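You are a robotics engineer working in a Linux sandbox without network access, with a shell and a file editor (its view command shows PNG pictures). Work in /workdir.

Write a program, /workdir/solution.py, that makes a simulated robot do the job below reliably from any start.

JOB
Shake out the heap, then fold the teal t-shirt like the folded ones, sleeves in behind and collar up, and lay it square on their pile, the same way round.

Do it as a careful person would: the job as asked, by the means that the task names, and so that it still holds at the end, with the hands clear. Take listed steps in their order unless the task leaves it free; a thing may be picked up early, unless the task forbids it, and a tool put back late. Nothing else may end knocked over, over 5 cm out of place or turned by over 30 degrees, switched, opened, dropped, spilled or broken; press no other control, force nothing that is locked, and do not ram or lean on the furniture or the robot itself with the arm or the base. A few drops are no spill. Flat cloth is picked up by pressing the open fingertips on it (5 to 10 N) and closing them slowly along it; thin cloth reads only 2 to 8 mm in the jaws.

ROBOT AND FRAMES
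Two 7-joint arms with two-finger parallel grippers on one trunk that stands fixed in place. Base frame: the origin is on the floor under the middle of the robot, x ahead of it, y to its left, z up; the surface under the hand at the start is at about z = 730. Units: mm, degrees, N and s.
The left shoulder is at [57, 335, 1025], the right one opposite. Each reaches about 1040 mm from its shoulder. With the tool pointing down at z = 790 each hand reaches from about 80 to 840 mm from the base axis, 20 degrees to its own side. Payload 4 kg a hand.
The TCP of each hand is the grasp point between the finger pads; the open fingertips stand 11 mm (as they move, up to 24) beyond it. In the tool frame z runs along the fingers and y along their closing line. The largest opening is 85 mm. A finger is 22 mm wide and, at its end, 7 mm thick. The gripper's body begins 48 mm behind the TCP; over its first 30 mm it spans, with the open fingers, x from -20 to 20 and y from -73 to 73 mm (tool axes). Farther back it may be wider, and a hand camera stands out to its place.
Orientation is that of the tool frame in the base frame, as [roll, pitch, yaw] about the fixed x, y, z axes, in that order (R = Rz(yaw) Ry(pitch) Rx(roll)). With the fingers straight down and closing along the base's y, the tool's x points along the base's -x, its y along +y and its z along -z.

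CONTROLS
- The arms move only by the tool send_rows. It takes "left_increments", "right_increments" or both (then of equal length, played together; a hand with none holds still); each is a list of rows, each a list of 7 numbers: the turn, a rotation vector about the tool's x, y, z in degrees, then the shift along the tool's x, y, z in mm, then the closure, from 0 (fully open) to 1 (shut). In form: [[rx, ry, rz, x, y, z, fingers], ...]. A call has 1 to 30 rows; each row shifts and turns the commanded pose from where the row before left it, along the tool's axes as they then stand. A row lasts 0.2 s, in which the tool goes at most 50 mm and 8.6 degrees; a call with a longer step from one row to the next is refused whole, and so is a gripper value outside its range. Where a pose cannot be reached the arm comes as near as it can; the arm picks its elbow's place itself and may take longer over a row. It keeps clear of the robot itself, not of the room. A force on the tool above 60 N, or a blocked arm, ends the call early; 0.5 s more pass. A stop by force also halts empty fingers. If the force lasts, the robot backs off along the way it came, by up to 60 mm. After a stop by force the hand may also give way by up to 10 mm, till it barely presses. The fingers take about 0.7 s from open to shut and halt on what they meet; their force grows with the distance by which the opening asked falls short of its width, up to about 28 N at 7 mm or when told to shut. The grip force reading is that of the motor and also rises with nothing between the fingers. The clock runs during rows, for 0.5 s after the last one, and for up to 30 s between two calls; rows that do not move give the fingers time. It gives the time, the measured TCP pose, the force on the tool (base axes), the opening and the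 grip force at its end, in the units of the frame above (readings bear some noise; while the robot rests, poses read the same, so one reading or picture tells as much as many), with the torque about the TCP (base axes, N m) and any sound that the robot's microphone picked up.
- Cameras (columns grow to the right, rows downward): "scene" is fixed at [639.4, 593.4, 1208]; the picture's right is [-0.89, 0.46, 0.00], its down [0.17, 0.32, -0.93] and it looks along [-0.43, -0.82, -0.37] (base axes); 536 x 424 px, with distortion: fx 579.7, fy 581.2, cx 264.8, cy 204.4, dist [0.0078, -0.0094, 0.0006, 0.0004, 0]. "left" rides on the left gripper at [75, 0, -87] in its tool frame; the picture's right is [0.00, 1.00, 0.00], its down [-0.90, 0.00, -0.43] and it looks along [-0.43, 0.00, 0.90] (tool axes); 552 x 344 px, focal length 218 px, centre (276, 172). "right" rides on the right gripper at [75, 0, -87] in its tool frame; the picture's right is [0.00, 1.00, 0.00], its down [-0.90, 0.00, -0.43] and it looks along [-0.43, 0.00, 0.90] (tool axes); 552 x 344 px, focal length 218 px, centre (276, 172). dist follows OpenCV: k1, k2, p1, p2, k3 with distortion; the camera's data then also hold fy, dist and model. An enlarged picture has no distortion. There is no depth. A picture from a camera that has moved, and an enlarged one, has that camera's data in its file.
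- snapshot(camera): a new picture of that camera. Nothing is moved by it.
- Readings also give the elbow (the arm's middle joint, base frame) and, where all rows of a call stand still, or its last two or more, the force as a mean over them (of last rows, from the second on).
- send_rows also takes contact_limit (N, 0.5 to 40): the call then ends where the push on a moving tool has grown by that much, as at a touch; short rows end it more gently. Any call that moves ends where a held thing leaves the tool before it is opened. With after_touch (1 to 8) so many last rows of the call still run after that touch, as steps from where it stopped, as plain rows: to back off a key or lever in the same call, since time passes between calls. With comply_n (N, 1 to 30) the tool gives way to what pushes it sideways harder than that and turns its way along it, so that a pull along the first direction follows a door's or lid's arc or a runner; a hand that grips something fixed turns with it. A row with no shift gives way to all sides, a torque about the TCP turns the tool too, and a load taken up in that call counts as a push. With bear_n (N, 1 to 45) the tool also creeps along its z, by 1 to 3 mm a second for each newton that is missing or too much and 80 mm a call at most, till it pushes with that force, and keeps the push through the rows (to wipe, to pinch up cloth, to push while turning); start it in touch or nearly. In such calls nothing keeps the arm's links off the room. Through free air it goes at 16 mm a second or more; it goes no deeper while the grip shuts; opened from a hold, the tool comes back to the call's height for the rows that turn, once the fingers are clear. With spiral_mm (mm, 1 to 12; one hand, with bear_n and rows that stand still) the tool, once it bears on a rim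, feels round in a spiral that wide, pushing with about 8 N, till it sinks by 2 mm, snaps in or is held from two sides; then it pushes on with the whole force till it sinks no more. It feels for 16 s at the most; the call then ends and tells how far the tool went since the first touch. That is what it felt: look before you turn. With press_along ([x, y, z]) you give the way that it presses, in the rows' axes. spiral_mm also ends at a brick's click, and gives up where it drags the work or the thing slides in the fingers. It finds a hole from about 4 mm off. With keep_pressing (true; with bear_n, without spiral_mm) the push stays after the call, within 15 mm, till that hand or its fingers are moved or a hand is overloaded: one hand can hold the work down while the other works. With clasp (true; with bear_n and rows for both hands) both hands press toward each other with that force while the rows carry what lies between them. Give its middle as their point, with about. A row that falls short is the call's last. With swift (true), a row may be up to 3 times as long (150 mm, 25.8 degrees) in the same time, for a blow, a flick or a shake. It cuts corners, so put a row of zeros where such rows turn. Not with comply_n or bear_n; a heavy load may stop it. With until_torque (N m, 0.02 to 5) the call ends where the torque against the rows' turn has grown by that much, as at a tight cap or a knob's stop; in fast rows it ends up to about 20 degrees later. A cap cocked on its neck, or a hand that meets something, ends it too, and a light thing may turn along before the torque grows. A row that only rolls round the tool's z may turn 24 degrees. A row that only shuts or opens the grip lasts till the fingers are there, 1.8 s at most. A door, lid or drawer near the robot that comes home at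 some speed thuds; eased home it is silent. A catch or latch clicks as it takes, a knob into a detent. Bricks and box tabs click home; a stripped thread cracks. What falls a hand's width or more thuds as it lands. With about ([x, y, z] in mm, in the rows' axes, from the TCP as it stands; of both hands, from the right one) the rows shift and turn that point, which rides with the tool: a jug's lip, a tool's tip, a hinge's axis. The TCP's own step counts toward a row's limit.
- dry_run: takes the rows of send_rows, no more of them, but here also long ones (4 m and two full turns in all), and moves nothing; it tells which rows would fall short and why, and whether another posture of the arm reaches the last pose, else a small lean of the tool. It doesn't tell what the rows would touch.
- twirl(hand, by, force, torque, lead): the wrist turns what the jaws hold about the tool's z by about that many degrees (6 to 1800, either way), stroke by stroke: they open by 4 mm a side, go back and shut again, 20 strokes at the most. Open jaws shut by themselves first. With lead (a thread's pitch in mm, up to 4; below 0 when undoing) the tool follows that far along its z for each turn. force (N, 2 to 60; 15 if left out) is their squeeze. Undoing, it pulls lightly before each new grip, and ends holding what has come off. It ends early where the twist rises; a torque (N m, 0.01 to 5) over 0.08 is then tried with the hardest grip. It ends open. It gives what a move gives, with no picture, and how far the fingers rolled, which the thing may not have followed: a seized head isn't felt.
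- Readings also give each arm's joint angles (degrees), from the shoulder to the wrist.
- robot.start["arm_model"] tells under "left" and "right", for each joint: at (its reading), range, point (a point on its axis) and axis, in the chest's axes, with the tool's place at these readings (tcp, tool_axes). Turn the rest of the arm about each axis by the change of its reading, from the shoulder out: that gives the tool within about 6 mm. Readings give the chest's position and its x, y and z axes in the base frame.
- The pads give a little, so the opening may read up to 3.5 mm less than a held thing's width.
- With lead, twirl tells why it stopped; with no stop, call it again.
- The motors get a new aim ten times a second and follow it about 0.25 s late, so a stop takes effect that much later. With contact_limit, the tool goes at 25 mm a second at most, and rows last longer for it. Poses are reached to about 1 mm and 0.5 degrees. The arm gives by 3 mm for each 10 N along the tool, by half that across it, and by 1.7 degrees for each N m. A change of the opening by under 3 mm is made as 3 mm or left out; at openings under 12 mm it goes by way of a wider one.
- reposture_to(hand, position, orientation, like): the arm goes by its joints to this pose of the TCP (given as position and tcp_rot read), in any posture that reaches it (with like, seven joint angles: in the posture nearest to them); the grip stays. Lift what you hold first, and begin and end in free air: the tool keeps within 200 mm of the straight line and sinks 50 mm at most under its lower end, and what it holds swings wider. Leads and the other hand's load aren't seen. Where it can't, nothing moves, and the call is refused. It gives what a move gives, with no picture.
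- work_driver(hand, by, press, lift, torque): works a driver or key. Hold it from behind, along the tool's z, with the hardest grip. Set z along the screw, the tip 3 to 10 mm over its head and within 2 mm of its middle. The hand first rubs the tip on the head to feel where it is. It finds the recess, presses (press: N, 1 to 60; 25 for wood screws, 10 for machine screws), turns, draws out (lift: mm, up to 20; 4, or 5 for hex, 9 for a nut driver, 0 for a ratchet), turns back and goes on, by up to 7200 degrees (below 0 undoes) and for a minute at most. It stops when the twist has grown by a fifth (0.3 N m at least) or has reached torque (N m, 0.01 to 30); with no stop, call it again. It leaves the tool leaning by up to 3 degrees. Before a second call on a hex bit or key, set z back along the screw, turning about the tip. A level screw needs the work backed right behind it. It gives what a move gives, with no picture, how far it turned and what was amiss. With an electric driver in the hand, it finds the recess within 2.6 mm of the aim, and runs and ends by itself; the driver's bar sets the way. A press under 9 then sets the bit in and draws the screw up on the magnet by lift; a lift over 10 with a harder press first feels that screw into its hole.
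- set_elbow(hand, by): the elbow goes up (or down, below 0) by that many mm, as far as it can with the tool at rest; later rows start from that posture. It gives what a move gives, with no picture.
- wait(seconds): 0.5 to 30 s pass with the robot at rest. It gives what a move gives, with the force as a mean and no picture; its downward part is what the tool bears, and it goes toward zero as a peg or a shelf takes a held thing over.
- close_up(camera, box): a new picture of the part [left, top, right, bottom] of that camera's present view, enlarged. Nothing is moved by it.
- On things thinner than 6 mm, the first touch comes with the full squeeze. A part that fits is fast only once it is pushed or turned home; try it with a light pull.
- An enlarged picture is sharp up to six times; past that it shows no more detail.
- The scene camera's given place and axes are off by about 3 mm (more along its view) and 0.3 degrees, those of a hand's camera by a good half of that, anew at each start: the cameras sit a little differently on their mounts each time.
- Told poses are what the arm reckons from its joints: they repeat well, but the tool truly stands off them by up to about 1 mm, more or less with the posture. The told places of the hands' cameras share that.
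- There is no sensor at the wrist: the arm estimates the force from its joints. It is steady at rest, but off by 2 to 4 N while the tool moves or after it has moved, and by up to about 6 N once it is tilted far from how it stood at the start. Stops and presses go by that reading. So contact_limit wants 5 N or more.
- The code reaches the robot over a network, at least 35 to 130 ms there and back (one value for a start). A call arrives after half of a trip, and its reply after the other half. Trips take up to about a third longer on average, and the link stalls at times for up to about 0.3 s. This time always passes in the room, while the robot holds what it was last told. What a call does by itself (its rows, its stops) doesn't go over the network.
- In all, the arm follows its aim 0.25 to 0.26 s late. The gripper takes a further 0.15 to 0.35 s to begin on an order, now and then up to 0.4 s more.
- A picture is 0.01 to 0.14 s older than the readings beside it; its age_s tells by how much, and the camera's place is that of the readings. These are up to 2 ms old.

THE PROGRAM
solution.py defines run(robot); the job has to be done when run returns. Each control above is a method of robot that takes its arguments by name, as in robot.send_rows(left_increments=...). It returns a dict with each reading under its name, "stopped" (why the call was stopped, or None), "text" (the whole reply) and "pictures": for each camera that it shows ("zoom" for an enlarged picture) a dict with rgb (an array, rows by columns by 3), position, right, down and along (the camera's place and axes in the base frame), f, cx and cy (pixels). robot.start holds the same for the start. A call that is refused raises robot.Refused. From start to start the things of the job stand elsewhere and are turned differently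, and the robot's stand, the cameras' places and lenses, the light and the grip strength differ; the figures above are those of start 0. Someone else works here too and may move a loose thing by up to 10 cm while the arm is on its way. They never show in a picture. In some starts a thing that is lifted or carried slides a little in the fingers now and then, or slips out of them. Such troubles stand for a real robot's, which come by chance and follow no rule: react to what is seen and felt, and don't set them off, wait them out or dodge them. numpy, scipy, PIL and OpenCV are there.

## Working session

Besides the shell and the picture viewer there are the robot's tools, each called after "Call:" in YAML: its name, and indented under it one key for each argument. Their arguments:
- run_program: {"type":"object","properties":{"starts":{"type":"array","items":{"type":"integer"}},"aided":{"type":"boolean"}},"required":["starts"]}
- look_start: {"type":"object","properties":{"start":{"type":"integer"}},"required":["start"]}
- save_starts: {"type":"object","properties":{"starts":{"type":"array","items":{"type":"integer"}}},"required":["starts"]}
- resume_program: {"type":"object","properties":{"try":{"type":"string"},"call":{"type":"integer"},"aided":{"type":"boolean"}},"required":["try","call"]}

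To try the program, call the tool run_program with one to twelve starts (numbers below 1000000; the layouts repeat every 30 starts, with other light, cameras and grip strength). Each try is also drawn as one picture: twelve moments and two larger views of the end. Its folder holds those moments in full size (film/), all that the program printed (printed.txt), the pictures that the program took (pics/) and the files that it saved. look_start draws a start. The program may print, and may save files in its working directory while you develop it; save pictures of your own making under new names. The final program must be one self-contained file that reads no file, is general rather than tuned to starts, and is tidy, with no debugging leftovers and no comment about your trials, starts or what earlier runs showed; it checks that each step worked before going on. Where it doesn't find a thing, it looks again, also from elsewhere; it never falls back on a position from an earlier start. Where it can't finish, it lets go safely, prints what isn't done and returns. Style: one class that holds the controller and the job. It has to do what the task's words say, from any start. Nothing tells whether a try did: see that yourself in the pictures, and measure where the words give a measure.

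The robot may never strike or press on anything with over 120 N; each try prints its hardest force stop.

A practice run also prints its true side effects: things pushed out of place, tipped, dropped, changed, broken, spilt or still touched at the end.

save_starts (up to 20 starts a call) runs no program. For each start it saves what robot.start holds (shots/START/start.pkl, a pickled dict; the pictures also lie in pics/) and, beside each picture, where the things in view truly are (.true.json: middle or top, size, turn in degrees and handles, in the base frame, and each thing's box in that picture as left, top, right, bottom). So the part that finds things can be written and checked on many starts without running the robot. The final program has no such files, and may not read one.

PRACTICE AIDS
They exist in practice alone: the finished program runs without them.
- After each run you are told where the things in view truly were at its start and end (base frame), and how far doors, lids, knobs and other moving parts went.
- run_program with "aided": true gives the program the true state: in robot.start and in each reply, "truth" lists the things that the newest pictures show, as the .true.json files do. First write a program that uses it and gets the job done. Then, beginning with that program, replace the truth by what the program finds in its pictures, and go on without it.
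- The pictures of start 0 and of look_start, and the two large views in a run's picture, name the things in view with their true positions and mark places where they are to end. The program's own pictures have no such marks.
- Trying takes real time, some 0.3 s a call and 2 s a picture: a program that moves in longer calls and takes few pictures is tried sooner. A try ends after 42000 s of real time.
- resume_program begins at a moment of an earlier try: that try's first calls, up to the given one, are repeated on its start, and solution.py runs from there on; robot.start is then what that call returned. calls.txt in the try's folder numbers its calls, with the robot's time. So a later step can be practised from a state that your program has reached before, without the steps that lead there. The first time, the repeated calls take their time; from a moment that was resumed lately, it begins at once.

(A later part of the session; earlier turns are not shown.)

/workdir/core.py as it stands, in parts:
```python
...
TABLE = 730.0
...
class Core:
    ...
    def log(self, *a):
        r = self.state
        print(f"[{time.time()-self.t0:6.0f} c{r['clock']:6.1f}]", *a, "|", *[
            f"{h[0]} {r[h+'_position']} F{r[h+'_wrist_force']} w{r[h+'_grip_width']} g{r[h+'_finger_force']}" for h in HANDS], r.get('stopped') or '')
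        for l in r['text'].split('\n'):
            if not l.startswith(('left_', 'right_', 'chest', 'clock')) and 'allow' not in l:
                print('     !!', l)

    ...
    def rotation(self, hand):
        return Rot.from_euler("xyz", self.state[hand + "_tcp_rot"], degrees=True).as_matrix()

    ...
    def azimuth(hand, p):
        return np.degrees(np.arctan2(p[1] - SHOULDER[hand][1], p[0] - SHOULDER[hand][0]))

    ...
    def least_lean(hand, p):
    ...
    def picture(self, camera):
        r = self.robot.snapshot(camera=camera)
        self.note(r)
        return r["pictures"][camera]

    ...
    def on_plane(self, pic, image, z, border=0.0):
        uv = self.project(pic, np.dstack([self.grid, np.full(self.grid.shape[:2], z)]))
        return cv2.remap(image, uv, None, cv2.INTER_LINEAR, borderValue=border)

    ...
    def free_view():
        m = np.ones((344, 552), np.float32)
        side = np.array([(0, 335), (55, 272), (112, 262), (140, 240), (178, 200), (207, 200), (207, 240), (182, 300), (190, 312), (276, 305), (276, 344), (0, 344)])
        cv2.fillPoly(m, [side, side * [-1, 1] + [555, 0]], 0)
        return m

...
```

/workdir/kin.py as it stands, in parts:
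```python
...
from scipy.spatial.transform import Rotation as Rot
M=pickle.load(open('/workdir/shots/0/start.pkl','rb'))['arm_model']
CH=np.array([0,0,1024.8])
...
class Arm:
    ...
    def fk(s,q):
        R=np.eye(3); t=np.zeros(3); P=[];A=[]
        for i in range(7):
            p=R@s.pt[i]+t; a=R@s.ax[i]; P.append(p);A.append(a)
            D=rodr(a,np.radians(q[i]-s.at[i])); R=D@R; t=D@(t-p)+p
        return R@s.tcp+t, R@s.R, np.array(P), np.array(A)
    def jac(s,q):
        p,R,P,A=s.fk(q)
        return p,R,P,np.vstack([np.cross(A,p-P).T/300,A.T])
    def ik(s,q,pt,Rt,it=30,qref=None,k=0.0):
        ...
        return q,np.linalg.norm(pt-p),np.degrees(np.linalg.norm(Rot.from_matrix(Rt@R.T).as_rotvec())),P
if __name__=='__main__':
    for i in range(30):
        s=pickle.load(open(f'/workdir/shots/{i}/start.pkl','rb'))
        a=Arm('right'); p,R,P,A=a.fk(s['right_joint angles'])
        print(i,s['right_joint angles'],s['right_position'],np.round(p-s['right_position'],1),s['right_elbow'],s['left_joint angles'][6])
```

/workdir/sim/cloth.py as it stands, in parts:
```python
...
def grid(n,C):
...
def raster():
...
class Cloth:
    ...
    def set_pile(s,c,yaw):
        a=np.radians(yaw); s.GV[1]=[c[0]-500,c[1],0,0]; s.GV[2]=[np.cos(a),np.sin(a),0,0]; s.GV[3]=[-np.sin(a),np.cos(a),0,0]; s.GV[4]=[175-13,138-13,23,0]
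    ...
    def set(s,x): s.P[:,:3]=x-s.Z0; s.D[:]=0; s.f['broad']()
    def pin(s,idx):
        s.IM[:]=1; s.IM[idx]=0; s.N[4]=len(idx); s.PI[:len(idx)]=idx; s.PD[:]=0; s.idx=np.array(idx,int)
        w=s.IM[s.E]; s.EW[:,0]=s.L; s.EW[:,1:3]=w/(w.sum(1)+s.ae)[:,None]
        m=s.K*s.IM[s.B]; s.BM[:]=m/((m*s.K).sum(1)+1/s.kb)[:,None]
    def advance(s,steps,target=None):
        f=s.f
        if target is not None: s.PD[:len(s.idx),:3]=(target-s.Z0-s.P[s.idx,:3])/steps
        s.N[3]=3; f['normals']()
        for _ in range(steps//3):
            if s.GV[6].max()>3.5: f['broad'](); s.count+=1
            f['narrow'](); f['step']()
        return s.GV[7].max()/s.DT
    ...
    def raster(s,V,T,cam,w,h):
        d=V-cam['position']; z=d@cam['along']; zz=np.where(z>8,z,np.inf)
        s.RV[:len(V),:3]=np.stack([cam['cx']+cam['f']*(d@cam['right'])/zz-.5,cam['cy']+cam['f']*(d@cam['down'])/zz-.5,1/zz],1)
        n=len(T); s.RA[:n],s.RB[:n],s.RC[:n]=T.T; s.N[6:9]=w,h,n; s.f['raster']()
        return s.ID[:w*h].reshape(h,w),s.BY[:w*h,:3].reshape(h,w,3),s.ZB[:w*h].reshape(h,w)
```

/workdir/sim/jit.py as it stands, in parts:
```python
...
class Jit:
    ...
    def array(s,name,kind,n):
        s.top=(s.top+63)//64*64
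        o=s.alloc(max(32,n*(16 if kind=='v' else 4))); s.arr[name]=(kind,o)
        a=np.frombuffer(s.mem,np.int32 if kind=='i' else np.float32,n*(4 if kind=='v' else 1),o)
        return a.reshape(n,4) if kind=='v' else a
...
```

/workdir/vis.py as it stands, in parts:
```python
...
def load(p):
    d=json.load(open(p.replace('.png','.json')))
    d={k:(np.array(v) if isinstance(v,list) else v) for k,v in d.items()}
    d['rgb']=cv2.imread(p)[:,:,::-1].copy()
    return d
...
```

View /workdir/tmp/t.png

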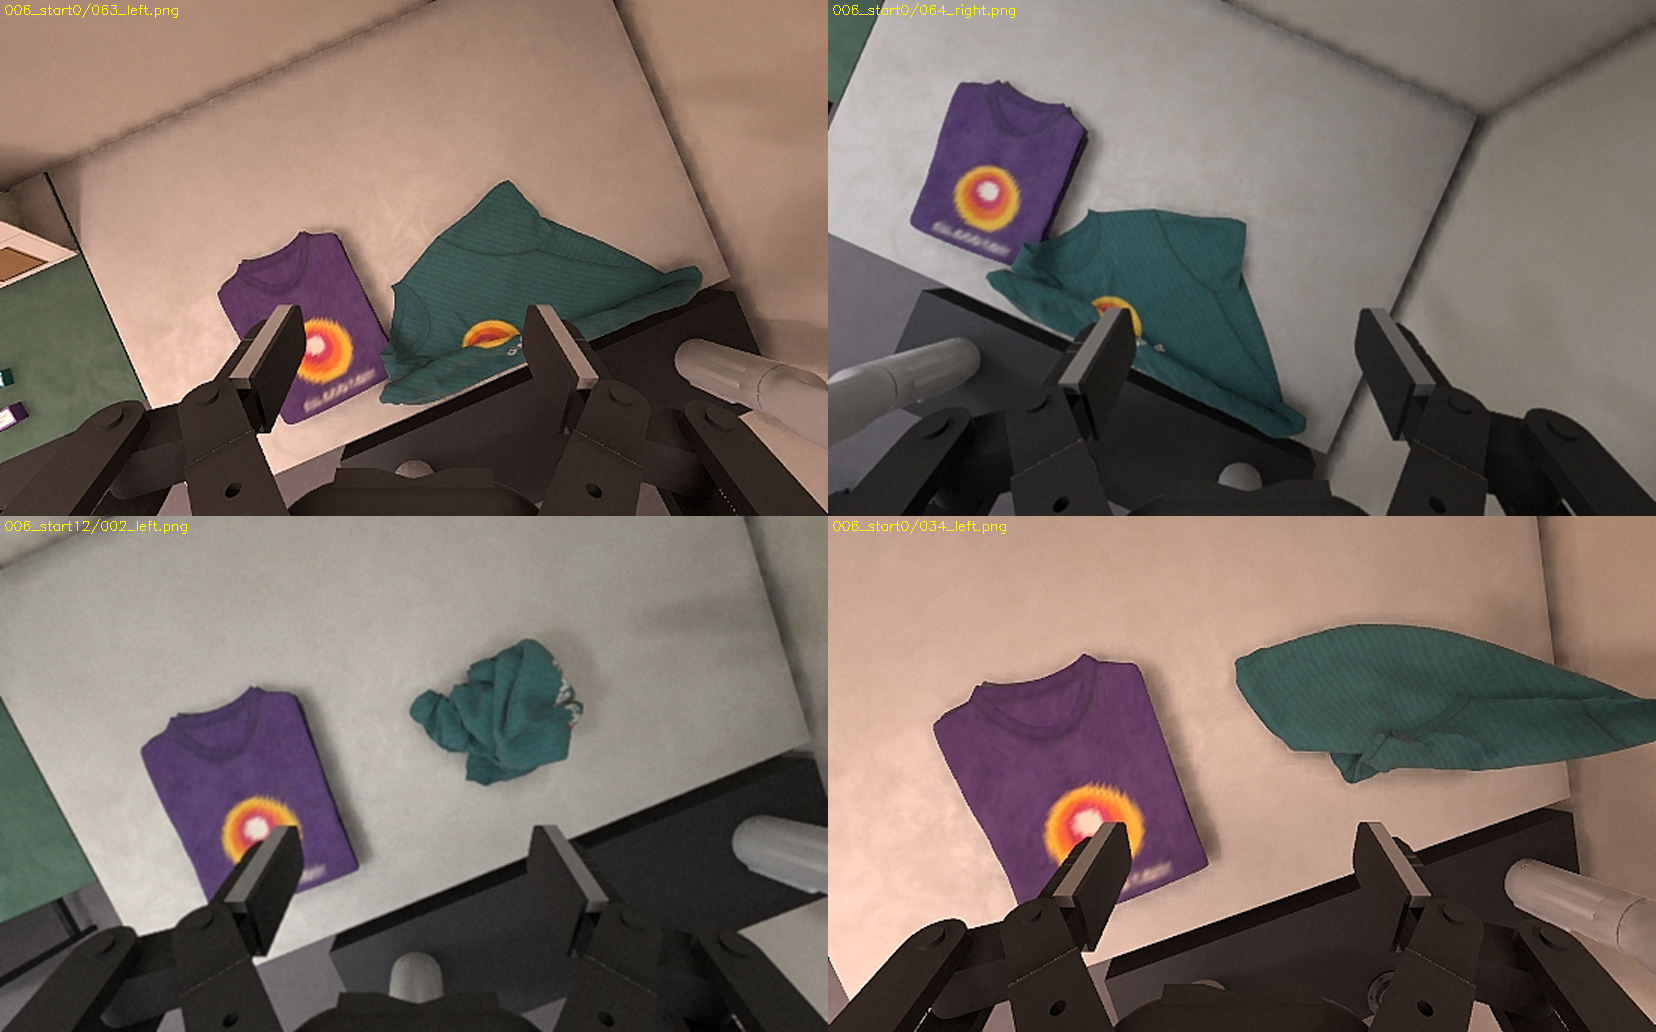

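```bash
cd /workdir/sim && cat > robot.py <<'EOF'
import pickle, json, sys, os, time, numpy as np, cv2
from scipy.spatial.transform import Rotation as Rot
sys.path.insert(0,'/workdir')
from kin import Arm
from cloth import Cloth, outline
HANDS=('left','right'); TICK=0.02
class Refused(Exception): pass
PILES={int(k):v for k,v in json.load(open('/workdir/sim/piles.json')).items()}; PILES[9]=[480,520,-20]
ext=lambda w:24.5-13.5*(w/85)**2.5
BOX=np.array([[0,1,3],[0,3,2],[4,6,7],[4,7,5],[0,4,5],[0,5,1],[2,3,7],[2,7,6],[0,2,6],[0,6,4],[1,5,7],[1,7,3]])
def box(p,R,x,y,z): return np.array([[a,b,c] for a in x for b in y for c in z])@R.T+p
def limb(a,b,r):
    z=(b-a)/np.linalg.norm(b-a); x=np.cross(z,[.3,.5,.8]); x/=np.linalg.norm(x)
    return box(a,np.stack([x,np.cross(z,x),z],1),(-r,r),(-r,r),(0,np.linalg.norm(b-a)))
def segdist(a,b,c,d):
    t=np.linspace(0,1,9)[:,None]; return np.linalg.norm((a+t*(b-a))[:,None]-(c+t*(d-c))[None],axis=2).min()
def emblem(im,u,v):
    for r,col,o in((69,(250,190,50),0),(58,(240,130,50),2),(40,(205,60,70),8),(20,(215,205,205),16)): cv2.circle(im,(u,v+o),r,col,-1)
    for k in range(-80,80,18): cv2.rectangle(im,(u+k,v-112),(u+k+9,v-90),(190,190,195),-1)
class Robot:
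    Refused=Refused
    def __init__(s,n,layers=None,cloth=None,slip=0.,shove=False,heap=True,out=None):
        s.rs=rs=np.random.RandomState(n); s.n=n; s.out=out; s.layers=layers; s.slip=slip; s.shove=shove
        st=pickle.load(open(f'/workdir/shots/{n%30}/start.pkl','rb')); s.arm={h:Arm(h) for h in HANDS}
        s.q={h:np.array(st[h+'_joint angles']) for h in HANDS}; s.p={}; s.R={}
        for h in HANDS:
            s.q[h]=s.arm[h].ik(s.q[h],np.array(st[h+'_position']),Rot.from_euler('xyz',st[h+'_tcp_rot'],degrees=True).as_matrix())[0]
            s.p[h],s.R[h]=s.arm[h].fk(s.q[h])[:2]
        s.w={h:85. for h in HANDS}; s.g={h:0. for h in HANDS}; s.hold={h:None for h in HANDS}; s.push={h:0. for h in HANDS}; s.tried={h:False for h in HANDS}
        s.t=0; s.awake=0; s.quiet=0; s.warn=[]; s.film=[]; s.calls=0
        s.c=c=Cloth(**(cloth or {})); s.pile=np.array(PILES[n%30],float); c.set_pile(s.pile[:2],s.pile[2])
        s.tex=[np.full((800,800,3),(46,88,88),np.uint8) for _ in range(2)]; emblem(s.tex[0],400,400+35)
        s.ptex=np.zeros((400,400,3),np.uint8); o=np.array([(0,-179),(136,-179),(136,143),(84,161),(70,173),(40,156),(0,150)])
        cv2.fillPoly(s.ptex,[np.vstack([o,o[::-1]*[-1,1]])+200],(78,50,112)); emblem(s.ptex,200,200-65)
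        s.cast={h:np.array([1+rs.uniform(-.08,.2),1,1+rs.uniform(-.15,.08)])*rs.uniform(.8,1.2) for h in HANDS}
        s.err={h:(rs.randn(3)*1.0,Rot.from_rotvec(rs.randn(3)*0.1,degrees=True).as_matrix()) for h in HANDS}
        if heap: s.make_heap()
        s.start=s.reply(); s.start['arm_model']=st['arm_model']; s.start['pictures']={}
    def make_heap(s):
        c=s.c; rs=s.rs; f=f'/workdir/sim/heaps/{s.n%24}.npy'
        if not os.path.exists(f):
            r=np.random.RandomState(s.n%24); R=Rot.from_euler('xz',[180*r.randint(2),r.uniform(0,360)],degrees=True)
            k=r.randint(len(c.uv)); c.set(R.apply(np.c_[c.uv-c.uv[k],np.zeros(len(c.uv))])+[500,0,1600]); c.set_pile([5000,0],0); c.pin([k])
            for _ in range(150): c.advance(24,c.x[[k]])
            ph=r.uniform(0,6)
            for t in np.linspace(0,1,130): c.advance(24,np.array([[500+90*t*np.cos(ph+9*t),90*t*np.sin(ph+9*t),1600-770*t]]))
            c.pin([])
            for _ in range(80): c.advance(24)
            os.makedirs(os.path.dirname(f),exist_ok=True); np.save(f,c.x); c.set_pile(s.pile[:2],s.pile[2])
        x=np.load(f); x[:,:2]-=x[:,:2].mean(0); x=Rot.from_euler('z',rs.uniform(0,6.3)).apply(x)+[440,10,0]; c.set(x); s.quiet=99
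    def lay_flat(s,centre,angle,face_up):
        c=s.c; a=np.radians(angle); v=np.array([np.cos(a),np.sin(a)]); u=np.array([v[1],-v[0]])*(1 if face_up else -1)
        c.set(np.c_[centre+c.uv[:,:1]*u+c.uv[:,1:]*v,np.full(len(c.uv),732.)])
    def where(s,uv):
        c=s.c; k=np.argsort(np.linalg.norm(c.uv-uv,axis=1))[:4]; A=np.c_[c.uv[k]-uv,np.ones(4)]
        return np.linalg.lstsq(A,c.x[k],rcond=None)[0][2]
    def hits(s,p):
        c=s.c; x=c.x; a,b,d=(x[c.T[:,i],:2]-p[:2] for i in range(3)); cr=lambda u,v:u[:,0]*v[:,1]-u[:,1]*v[:,0]
        w=np.stack([cr(b,d),cr(d,a),cr(a,b)],1); w/=w.sum(1,keepdims=True)+1e-9; k=np.where((w>=0).all(1))[0]
        z=(x[c.T[k],2]*w[k]).sum(1); uv=(c.uv[c.T[k]]*w[k][...,None]).sum(1); o=np.argsort(-z); return z[o],uv[o]
    def ground(s,p):
        a=np.radians(s.pile[2]); d=p[:2]-s.pile[:2]
        return 768. if abs(d@[np.cos(a),np.sin(a)])<176 and abs(d@[-np.sin(a),np.cos(a)])<139 else 730.
    def tips(s,h,p,R): return [p+R@[0,k*(s.w[h]/2+3.5),ext(s.w[h])] for k in(-1,1)]
    def depth(s,h,p,R):
        if p[2]>850: return -99.
        if s.hold[h]: return max(s.ground(t)+s.hold[h]['floor']-t[2] for t in s.tips(h,p,R))
        return max(s.ground(t)+min(16,2.2*(s.hits(t)[0]<t[2]+60).sum())-t[2] for t in s.tips(h,p,R))
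    def repin(s): s.c.pin(np.concatenate([g['idx'] for g in s.hold.values() if g]+[np.zeros(0,int)]))
    def grab(s,h):
        c=s.c; p,R,w=s.p[h],s.R[h],s.w[h]; tips=s.tips(h,p,R); m=(tips[0]+tips[1])/2; s.tried[h]=True
        if s.push[h]<1.0 and m[2]<s.ground(m)+25: s.note(f'{h} closes without pressing')
        if abs(tips[0][2]-tips[1][2])>4: s.note(f'{h} tips not level {tips[0][2]-tips[1][2]:.0f}')
        y=R[:,1]*[1,1,0]; y/=np.linalg.norm(y); F=np.stack([np.cross(y,[0,0,1]),y,[0,0,1]],1); L=(c.x-m)@F
        ok=(np.abs(L[:,0])<14)&(np.abs(L[:,1])<w/2+8)&(L[:,2]<70)&(L[:,2]>(-22 if s.push[h]>=1 else 0))
        if s.layers:
            uv=np.vstack([s.hits(t)[1][:s.layers] for t in(m,*tips)])
            ok&=np.linalg.norm(c.uv[:,None]-uv[None],axis=2).min(1)<w/2+22 if len(uv) else False
        if not any(len(s.hits(t)[0]) for t in (m*.3+tips[0]*.7,m*.3+tips[1]*.7,*tips)): ok[:]=False
        for g in s.hold.values():
            if g: ok[g['idx']]=False
        idx=np.where(ok)[0]
        if len(idx):
            n=max(1,len(s.hits(m)[0])); s.hold[h]=dict(idx=idx,L=L[idx],F=R.T@F,w0=w,end=min(4+1.5*n,14.),floor=min(2.2*n,9),base=s.ground(m)-m[2]+2); s.repin()
            if s.out: print(f'      ({h} took uv',sorted({tuple(int(a) for a in (v/40).round()*40) for v in c.uv[idx]})[:6],')')
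    def targets(s):
        out=[]
        for h,g in s.hold.items():
            if not g: continue
            L=g['L'].copy(); half=g['w0']/2+4; t=np.clip((g['w0']-s.w[h])/(g['w0']-g['end']),0,1); k=1-t*(1-6.5/half)
            a=np.abs(L[:,1]); y=np.sign(L[:,1])*(np.minimum(a,half)*k+np.maximum(a-half,0)); up=np.maximum(half-a,0)*np.sqrt(1-k*k)*.85
            hgt=L[:,2]-g['base']; L[:,1]=y+np.sign(L[:,1])*t*np.minimum(hgt,20)*.35; L[:,2]+=up-t*np.maximum(hgt-14,0)*.4
            p,R=s.p[h],s.R[h]; out.append(p+R[:,2]*ext(s.w[h])+L@(R@g['F']).T)
        return np.vstack(out) if out else None
    def tick(s,goal):
        c=s.c; k=0; x=c.x; lo,hi=x.min(0)-60,x.max(0)+60
        for h in HANDS:
            if h in goal:
                p,R=goal[h]; s.p[h]=s.p[h]+(p-s.p[h])*.2; s.R[h]=R
            want=85*(1-s.g[h]); g=s.hold[h]; want=max(want,g['end'] if g else 0); d=np.clip(want-s.w[h],-120*TICK,120*TICK)
            if d<-.05 and not g and not s.tried[h] and s.p[h][2]<s.ground(s.p[h])+50 and s.depth(h,s.p[h],s.R[h])>-4: s.grab(h)
            if d>.05 or s.p[h][2]>830: s.tried[h]=False
            s.w[h]+=d
            if g and d>0 and s.w[h]>g['end']+(7 if s.push[h]<1 else g['w0']-g['end']-2): s.hold[h]=None; s.repin(); s.quiet=0
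            if g and s.slip and s.p[h][2]>900 and s.rs.rand()<s.slip*TICK: s.hold[h]=None; s.repin(); s.quiet=0; s.tried[h]=True; s.lost=True; s.note(h+' SLIP')
            if (s.p[h]>lo-[80,80,300]).all() and (s.p[h]<hi+[80,80,0]).all():
                z=s.R[h][:,2]; c.CA[k,:3]=s.p[h]-z*75-c.Z0; c.CB[k,:3]=-z*220; c.CR[k]=40; k+=1
        c.N[5]=k
        if any(s.hold.values()): s.quiet=0
        if s.quiet<25:
            v=c.advance(27,s.targets()); s.awake+=TICK
            s.quiet=s.quiet+1 if v<40 or np.abs(c.x-x).mean()<0.04 else s.quiet+0.15
        s.t+=TICK
        if s.out and s.quiet<25 and int(s.t/TICK)%30==0: s.frame()
    def note(s,m):
        m=f'{s.t:.0f}s {m}'; s.warn.append(m)
        if s.out: print('   !!',m)
    def force(s,h):
        f=s.c.force(s.hold[h]['idx'])*.6 if s.hold[h] else np.zeros(3); return f+[0,0,s.push[h]]
    def reply(s,stopped=None):
        r=dict(stopped=stopped,text='clock',clock=round(s.t,1),pictures={})
        for h,a in s.arm.items():
            P=a.fk(s.q[h])[2]; r[h+'_position']=s.p[h].round(1).tolist(); r[h+'_tcp_rot']=Rot.from_matrix(s.R[h]).as_euler('xyz',degrees=True).round(1).tolist()
            r[h+'_wrist_force']=(s.force(h)+s.rs.randn(3)*1.2).round(1).tolist(); r[h+'_grip_width']=round(s.w[h],1); r[h+'_finger_force']=20. if s.hold[h] else 0.
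            r[h+'_joint angles']=s.q[h].round(1).tolist(); r[h+'_elbow']=P[3].round(1).tolist()
        return r
    def check(s,seen):
        body={}
        def say(key,m):
            if key not in seen: seen.add(key); s.note(m)
        for h in HANDS:
            p,R,P,_=s.arm[h].fk(s.q[h]); z=R[:,2]; cam=p+R@[75,0,-95]
            body[h]=[(P[1],P[3],48,'upper'),(P[3],P[5],48,'fore'),(P[5],p-z*110,45,'wrist'),(p-z*70+R[:,1]*35,p-z*70-R[:,1]*35,28,'grip'),(p-z*50,p+z*15,14+s.w[h]/2,'finger'),(cam+R[:,1]*35,cam-R[:,1]*35,22,'cam')]
            for a,b,r,name in body[h]:
                if min(a[1],b[1])-r<-495 or max(a[0],b[0])+r>1000: say(h+'wall',f'{h} {name} WALL {a.round()} {b.round()}')
                if name!='finger' and min(a[2]-s.ground(a),b[2]-s.ground(b))-r<0: say(h+'table',f'{h} {name} TABLE {a.round()} {b.round()}')
                if segdist(a,b,np.array([570,-115,1800.]),np.array([570,300,1800.]))<r+30: say(h+'lamp',f'{h} {name} LAMP')
            for a,b,r,name in body[h][2:]:
                if segdist(a,b,P[1]*[1,1,0]+[0,0,760],P[1])<r+52 or segdist(a,b,np.array([40,0,760.]),np.array([40,0,1800.]))<r+30: say(h+'base',f'{h} {name} BASE')
        for a,b,r,n1 in body['left']:
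            for c,d,q,n2 in body['right']:
                if np.linalg.norm(a+b-c-d)<900 and segdist(a,b,c,d)<r+q+10: say('self',f'SELF left {n1} right {n2} {segdist(a,b,c,d)-r-q:.0f} at {s.p["left"].round()} {s.p["right"].round()}')
    def send_rows(s,left_increments=None,right_increments=None,swift=False,bear_n=None,contact_limit=None,**other):
        assert not other and not(swift and bear_n),other
        rows={h:r for h,r in(('left',left_increments),('right',right_increments)) if r}; n={len(r) for r in rows.values()}; assert len(n)==1; n=n.pop(); assert n<=30
        m=3 if swift else 1
        for r in sum(rows.values(),[]):
            if np.linalg.norm(r[3:6])>50*m or np.linalg.norm(r[:3])>(24 if np.hypot(r[0],r[1])<.01 and not swift else 8.6*m) or not 0<=r[6]<=1: raise Refused(str(r))
        s.calls+=1
        if s.shove and s.rs.rand()<.15 and not any(s.hold.values()) and s.t<20:
            s.shove=False; d=s.rs.uniform(-70,70,2); s.c.set(s.c.x+[*d,0]); s.note(f'SHOVE {d.round()}')
        cmd={h:(s.p[h].copy(),s.R[h].copy()) for h in rows}; creep={h:0. for h in rows}; seen=set(); stopped=None; s.lost=False
        f0={h:s.force(h) for h in rows}; goal={}; late={h:[s.g[h]]*12 for h in rows}
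        for i in range(n+1):
            nxt={}; ticks=10 if i<n else 32
            for h in rows:
                p,R=cmd[h]; r=rows[h][i] if i<n else [0]*6+[rows[h][-1][6] if not stopped else late[h][-1]]
                pt,Rt=p+R@r[3:6],R@Rot.from_rotvec(r[:3],degrees=True).as_matrix(); q0=s.q[h]
                s.q[h],e,er,P=s.arm[h].ik(q0,pt,Rt,14); nxt[h]=(pt,Rt,r)
                if e>3 or er>1.5:
                    if h+'short' not in seen: seen.add(h+'short'); s.note(f'{h} SHORT {e:.0f} {er:.0f} at {pt.round()} q {s.q[h].round()}')
                    pt,Rt=s.arm[h].fk(s.q[h])[:2]
                nxt[h]+=(pt,Rt); ticks=max(ticks,int(np.abs(s.q[h]-q0).max()/(130 if swift else 70)/TICK))
                if contact_limit: ticks=max(ticks,int(np.linalg.norm(r[3:6])/25/TICK))
            s.check(seen); a0={h:goal.get(h,(s.p[h],s.R[h])) if i==0 else last[h] for h in rows}; last={h:nxt[h][3:] for h in rows}
            rv={h:Rot.from_matrix(a0[h][1].T@last[h][1]).as_rotvec() for h in rows}
            for k in range(ticks):
                u=(k+1)/ticks
                for h in rows:
                    R=a0[h][1]@cv2.Rodrigues(rv[h]*u)[0]; p=a0[h][0]+(last[h][0]-a0[h][0])*u+R[:,2]*creep[h]; d=s.depth(h,p,R)
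                    s.push[h]=max(0,d*3.3); goal[h]=(p+[0,0,max(d,0)],R)
                    if bear_n: creep[h]=min(80,creep[h]+(bear_n-s.push[h])*2*TICK)
                    late[h].append(nxt[h][2][6]); s.g[h]=late[h].pop(0)
                s.tick(goal)
                if not stopped:
                    if s.lost: stopped='what was held has left the hand'
                    elif max(s.push.values())>60: stopped='force'; s.note(f'FORCE {s.push}')
                    elif contact_limit and k%3==0 and any(np.linalg.norm(s.force(h)-f0[h])>contact_limit for h in rows): stopped='contact'
                    if stopped: break
            if max(s.push.values())>25 and 'push' not in seen: seen.add('push'); s.note(f'push {s.push}')
            if stopped:
                for h in rows: s.q[h]=s.arm[h].ik(s.q[h],*goal[h],8)[0]
                for _ in range(30): s.tick(goal)
                break
            cmd={h:nxt[h][:2] for h in rows}
        for h in rows:
            s.p[h]=goal[h][0]; s.push[h]=min(s.push[h],10)
        return s.reply(stopped)
    def wait(s,seconds):
        for _ in range(int(seconds/TICK)): s.tick({})
        return s.reply()
    def set_elbow(s,hand,by):
        a=s.arm[hand]; q=s.q[hand]; z0=a.fk(q)[2][3,2]
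        for _ in range(120):
            p,R,P,J=a.jac(q); nl=np.linalg.svd(J)[2][-1]; dz=a.fk(q+nl)[2][3,2]-P[3,2]
            if abs(dz)<.1 or abs(P[3,2]-z0)>abs(by): break
            q=a.ik(q+nl*np.sign(dz*by),s.p[hand],s.R[hand],4)[0]
        s.q[hand]=q; return s.wait(1.5)
    def scene(s,skip=None):
        c=s.c; V=[c.x]; col=[]; a=np.radians(s.pile[2])
        def add(v,k): V.append(v); col.append(k)
        for h in HANDS:
            p,R,P,_=s.arm[h].fk(s.q[h]); p,R=s.p[h],s.R[h]; w=s.w[h]/2; e=ext(s.w[h])
            for k in(-1,1):
                add(box(p,R,(-11,11),(k*w,k*(w+7)),(e-40,e)),(30,30,30)); add(box(p,R,(-16,16),(k*(w+2),k*(w+30)),(-70,e-40)),(25,25,25))
            if h!=skip: add(box(p,R,(-35,35),(-40,40),(-140,-50)),(25,25,25)); add(box(p,R,(50,95),(-45,45),(-115,-88)),(190,190,190)); add(limb(p-R[:,2]*140,P[5],38),(170,170,170))
            add(limb(P[5],P[3],38),(170,170,170)); add(limb(P[3],P[1],40),(170,170,170)); add(limb(P[1]*[1,1,0]+[0,0,750],P[1],42),(170,170,170))
        add(box(np.zeros(3),np.eye(3),(-50,180),(-480,480),(725,755)),(30,28,28))
        T=np.vstack([c.T]+[BOX+len(c.uv)+8*i for i in range(len(col))])
        return np.vstack(V),T,np.array(col,float)
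    def render(s,cam,w,h,skip=None):
        c=s.c; V,T,col=s.scene(skip); I,B,Z=c.raster(V,T,cam,w,h); f4=lambda v:np.asarray(v,'f4')
        ray=f4(cam['along'])+f4((np.arange(w)+.5-cam['cx'])/cam['f'])[None,:,None]*f4(cam['right'])+f4((np.arange(h)+.5-cam['cy'])/cam['f'])[:,None,None]*f4(cam['down'])
        def plane(z):
            t=(z-cam['position'][2])/np.minimum(ray[...,2],-1e-3); return f4(cam['position'][0]+t*ray[...,0]),f4(cam['position'][1]+t*ray[...,1]),t
        x,y,far=plane(730); im=np.empty((h,w,3),'f4'); im[:]=(150,147,143); im*=(1.05+(y-300)/4000).clip(.7,1.2)[...,None]
        im[(x>1003)|(y<-495)]=(135,128,115); im[(x<1003)&(y>800)]=(55,85,65); a=np.radians(s.pile[2])
        for z in(740,749,758,766):
            x,y,t=plane(z); x-=s.pile[0]; y-=s.pile[1]
            g=cv2.remap(s.ptex,f4(200-x*np.sin(a)+y*np.cos(a)),f4(200+x*np.cos(a)+y*np.sin(a)-(14 if z<750 else 0)),cv2.INTER_NEAREST); m=g[...,2]>0
            im[m]=g[m] if z>750 else(40,40,42); far=np.where(m,t,far)
        nt=len(c.T); vis=(I>=0)&(Z*(far+3)>1); m=vis&(I<nt); k=c.T[I[m]]; b=B[m][...,None]; c.f['normals']()
        n=(c.NR[k,:3]*b).sum(1); uv=((c.uv[k]*b).sum(1)+400).astype(int); x=c.x; fn=np.cross(x[c.T[:,1]]-x[c.T[:,0]],x[c.T[:,2]]-x[c.T[:,0]])
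        front=(fn[I[m]]*ray[m]).sum(1)<0
        im[m]=np.where(front[:,None],s.tex[0][uv[:,1],uv[:,0]],s.tex[1][uv[:,1],uv[:,0]])*(0.5+0.55*np.abs(n@[.25,.35,.9]))[:,None]
        m2=vis&~m; im[m2]=col[(I[m2]-nt)//12]*(0.8+0.04*((I[m2]-nt)%12//2))[:,None]
        d=f4(np.minimum(np.where(m,1/(Z+1e-9),far),3000)); im*=(1-np.clip((d-cv2.GaussianBlur(d,(0,0),w/250))/14,0,.4))[...,None]
        return im
    def camera(s,h):
        p,R=s.p[h],s.R[h]; return dict(position=p+R@[75,0,-87],right=R[:,1].copy(),down=R@[-.9028,0,-.43],along=R@[-.43,0,.9028],f=217.5,cx=276.,cy=172.)
    def shoot(s,h,cam,over):
        dp,dR=s.err[h]; true=dict(position=cam['position']+dp,**{k:dR@cam[k] for k in('right','down','along')},**{k:cam[k]*over for k in('f','cx','cy')})
        im=cv2.resize(s.render(true,552*over,344*over,h),(552,344),interpolation=cv2.INTER_AREA); im=cv2.GaussianBlur(im,(0,0),.5)
        cam['rgb']=(im*s.cast[h]+s.rs.randn(344,552,1)*2).clip(0,255).astype('u1'); s.wait(.12); return cam
    def snapshot(s,camera): return dict(pictures={camera:s.shoot(camera,s.camera(camera),2)})
    def close_up(s,camera,box):
        cam=s.camera(camera); k=min(552/(box[2]-box[0]),344/(box[3]-box[1])); cam.update(f=cam['f']*k,cx=(276-box[0])*k,cy=(172-box[1])*k)
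        return dict(pictures={'zoom':s.shoot(camera,cam,1)})
    def view(s,pos,at,f,w,h):
        a=np.array(at,float)-pos; a/=np.linalg.norm(a); r=np.cross(a,[0.02,0,1]); r/=np.linalg.norm(r)
        return (s.render(dict(position=np.array(pos,float),along=a,right=r,down=np.cross(a,r),f=f,cx=w/2,cy=h/2),w,h)*1.3).clip(0,255).astype('u1')[:,:,::-1].copy()
    def frame(s):
        im=s.view([1900,-700,1700],[480,70,960],380,240,210); cv2.putText(im,f'{s.t:.1f}',(2,12),0,.4,(0,255,255),1); s.film.append(im)
    def judge(s):
        c=s.c; x=c.x; a=np.radians(s.pile[2]); U=np.array([[np.cos(a),np.sin(a)],[-np.sin(a),np.cos(a)]]); L=(x[:,:2]-s.pile[:2])@U.T
        lo,hi=L.min(0),L.max(0); neck=(s.where([0,240])[:2]-s.pile[:2])@U.T; edges=np.array([lo[0]+179,hi[0]-173,lo[1]+136,hi[1]-136])
        z,uv=s.hits(s.where([0,35])); c.f['normals'](); front=(np.abs(c.uv[:,0])<110)&(c.uv[:,1]>-30); up=c.NR[front,2].mean()
        top=np.mean([np.linalg.norm(s.hits(x[k]+1e-3)[1][:1]-c.uv[k])<15 for k in np.where(front&(np.arange(len(x))>=c.nb))[0]])
        m=np.zeros((600,600),'u1')
        for t in c.T: cv2.fillConvexPoly(m,(L[t]+300).astype('i4'),1)
        side=lambda k:np.array([np.where(r)[0][[0,-1]] for r in k if r.any()] or [[0,0]])
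        e=side(m[int(lo[1])+330:int(hi[1])+270])[:,0]; f=side(m.T[int(lo[0])+325:int(hi[0])+255]); wob=max(np.ptp(e),*np.ptp(f,axis=0))
        ok=np.abs(edges).max()<22 and abs(edges[1]-edges[0])<22 and abs(edges[3]-edges[2])<22 and abs(neck[1])<20 and neck[0]>100 and up>.9 and top>.97 and wob<=20 and not any(s.hold.values())
        return dict(ok=bool(ok),edges=edges.round().tolist(),neck=neck.round().tolist(),up=round(float(up),2),top=round(float(top),2),wob=int(wob),zmax=int(x[:,2].max()),t=int(s.t),awake=int(s.awake),calls=s.calls)
    def save_film(s,name,first=0,last=None,cols=8,step=1):
        f=s.film[first:last:step]; f=f+[f[0]*0]*(-len(f)%cols); cv2.imwrite(name,np.vstack([np.hstack(f[i:i+cols]) for i in range(0,len(f),cols)]))
if __name__=='__main__':
    for n in range(int(sys.argv[1]),24,2): Robot(n)
EOF
(python3 robot.py 0 & python3 robot.py 1; wait) ; ls heaps | wc -l
```

```text
24
```

```bash
cd /workdir && cat > tmp/cov.py <<'EOF'
import numpy as np, cv2, sys
sys.path.insert(0,'/workdir')
from core import *
c=Core.__new__(Core); xs=np.arange(195,960,8.); ys=np.arange(-490,680,8.); c.grid=np.stack(np.meshgrid(xs,ys,indexing='ij'),-1); fv=c.free_view()
def cov(h,p,yaw,lean):
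    q=np.array([*p,0,lean,0,0.]); q[3]=c.azimuth(h,q)+yaw; R=c.frame(h,q); p=q[:3]
    cam=dict(position=p+R@[75,0,-87],right=R[:,1],down=R@[-.9028,0,-.43],along=R@[-.43,0,.9028],f=217.5,cx=276.,cy=172.)
    return c.on_plane(cam,fv,735)>.99,cam['position'],c.least_lean(h,p)
res=[]
for x in(380,420,460,500,540):
  for z in(1250,1290,1330,1380):
    for yl,yr in((150,-150),(100,-200),(200,-200),(120,-120),(250,-150)):
      for ll,lr in((10,10),(15,15),(20,20),(25,25),(10,25),(25,10),(5,25),(25,5)):
        for rel in (0,1):
          a,pa,m1=cov('left',[x,yl,z],rel*-c.azimuth('left',[x,yl]),ll); b,pb,m2=cov('right',[x,yr,z],rel*-c.azimuth('right',[x,yr]),lr)
          work=(c.grid[...,1]<300)&(c.grid[...,0]<800)
          res.append((round((a|b).mean(),3),round((a&b)[work].mean(),3),x,z,yl,yr,ll,lr,rel,m1,m2,pa.round().tolist()))
res.sort(key=lambda r:-(r[0]*4+r[1]))
for r in res[:12]: print(r)
print([r for r in res if r[2:9]==(500,1330,150,-150,25,25,0)])
for r in [r for r in res if r[3]<=1290][:6]: print(r)
EOF
python3 tmp/cov.py
```

```text
(np.float64(1.0), np.float64(0.982), 380, 1380, 100, -200, 10, 10, 0, np.float64(27.25), np.float64(27.25), [402.0, 84.0, 1492.0])
(np.float64(1.0), np.float64(0.982), 380, 1380, 100, -200, 15, 15, 0, np.float64(27.25), np.float64(27.25), [402.0, 84.0, 1492.0])
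(np.float64(1.0), np.float64(0.982), 380, 1380, 100, -200, 20, 20, 0, np.float64(27.25), np.float64(27.25), [402.0, 84.0, 1492.0])
(np.float64(1.0), np.float64(0.982), 380, 1380, 100, -200, 25, 25, 0, np.float64(27.25), np.float64(27.25), [402.0, 84.0, 1492.0])
(np.float64(1.0), np.float64(0.982), 380, 1380, 100, -200, 10, 25, 0, np.float64(27.25), np.float64(27.25), [402.0, 84.0, 1492.0])
(np.float64(1.0), np.float64(0.982), 380, 1380, 100, -200, 25, 10, 0, np.float64(27.25), np.float64(27.25), [402.0, 84.0, 1492.0])
(np.float64(1.0), np.float64(0.982), 380, 1380, 100, -200, 5, 25, 0, np.float64(27.25), np.float64(27.25), [402.0, 84.0, 1492.0])
(np.float64(1.0), np.float64(0.982), 380, 1380, 100, -200, 25, 5, 0, np.float64(27.25), np.float64(27.25), [402.0, 84.0, 1492.0])
(np.float64(0.999), np.float64(0.978), 380, 1380, 200, -200, 10, 10, 0, np.float64(27.25), np.float64(27.25), [405.0, 190.0, 1492.0])
(np.float64(0.999), np.float64(0.978), 380, 1380, 200, -200, 15, 15, 0, np.float64(27.25), np.float64(27.25), [405.0, 190.0, 1492.0])
(np.float64(0.999), np.float64(0.978), 380, 1380, 200, -200, 20, 20, 0, np.float64(27.25), np.float64(27.25), [405.0, 190.0, 1492.0])
(np.float64(0.999), np.float64(0.978), 380, 1380, 200, -200, 25, 25, 0, np.float64(27.25), np.float64(27.25), [405.0, 190.0, 1492.0])
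[(np.float64(0.998), np.float64(0.888), 500, 1330, 150, -150, 25, 25, 0, np.float64(21.75), np.float64(21.75), [529.0, 138.0, 1441.0])]
(np.float64(0.998), np.float64(0.925), 420, 1290, 150, -150, 25, 25, 0, np.float64(13.5), np.float64(13.5), [448.0, 136.0, 1401.0])
(np.float64(1.0), np.float64(0.914), 420, 1290, 120, -120, 25, 25, 0, np.float64(14.0), np.float64(14.0), [447.0, 104.0, 1401.0])
(np.float64(0.994), np.float64(0.932), 380, 1290, 100, -200, 25, 25, 0, np.float64(13.5), np.float64(13.0), [405.0, 82.0, 1401.0])
(np.float64(1.0), np.float64(0.906), 380, 1290, 120, -120, 25, 25, 0, np.float64(13.25), np.float64(13.25), [406.0, 103.0, 1401.0])
(np.float64(0.995), np.float64(0.925), 460, 1290, 120, -120, 25, 10, 0, np.float64(15.0), np.float64(15.0), [488.0, 105.0, 1401.0])
(np.float64(0.995), np.float64(0.925), 460, 1290, 120, -120, 25, 5, 0, np.float64(15.0), np.float64(15.0), [488.0, 105.0, 1401.0])
```

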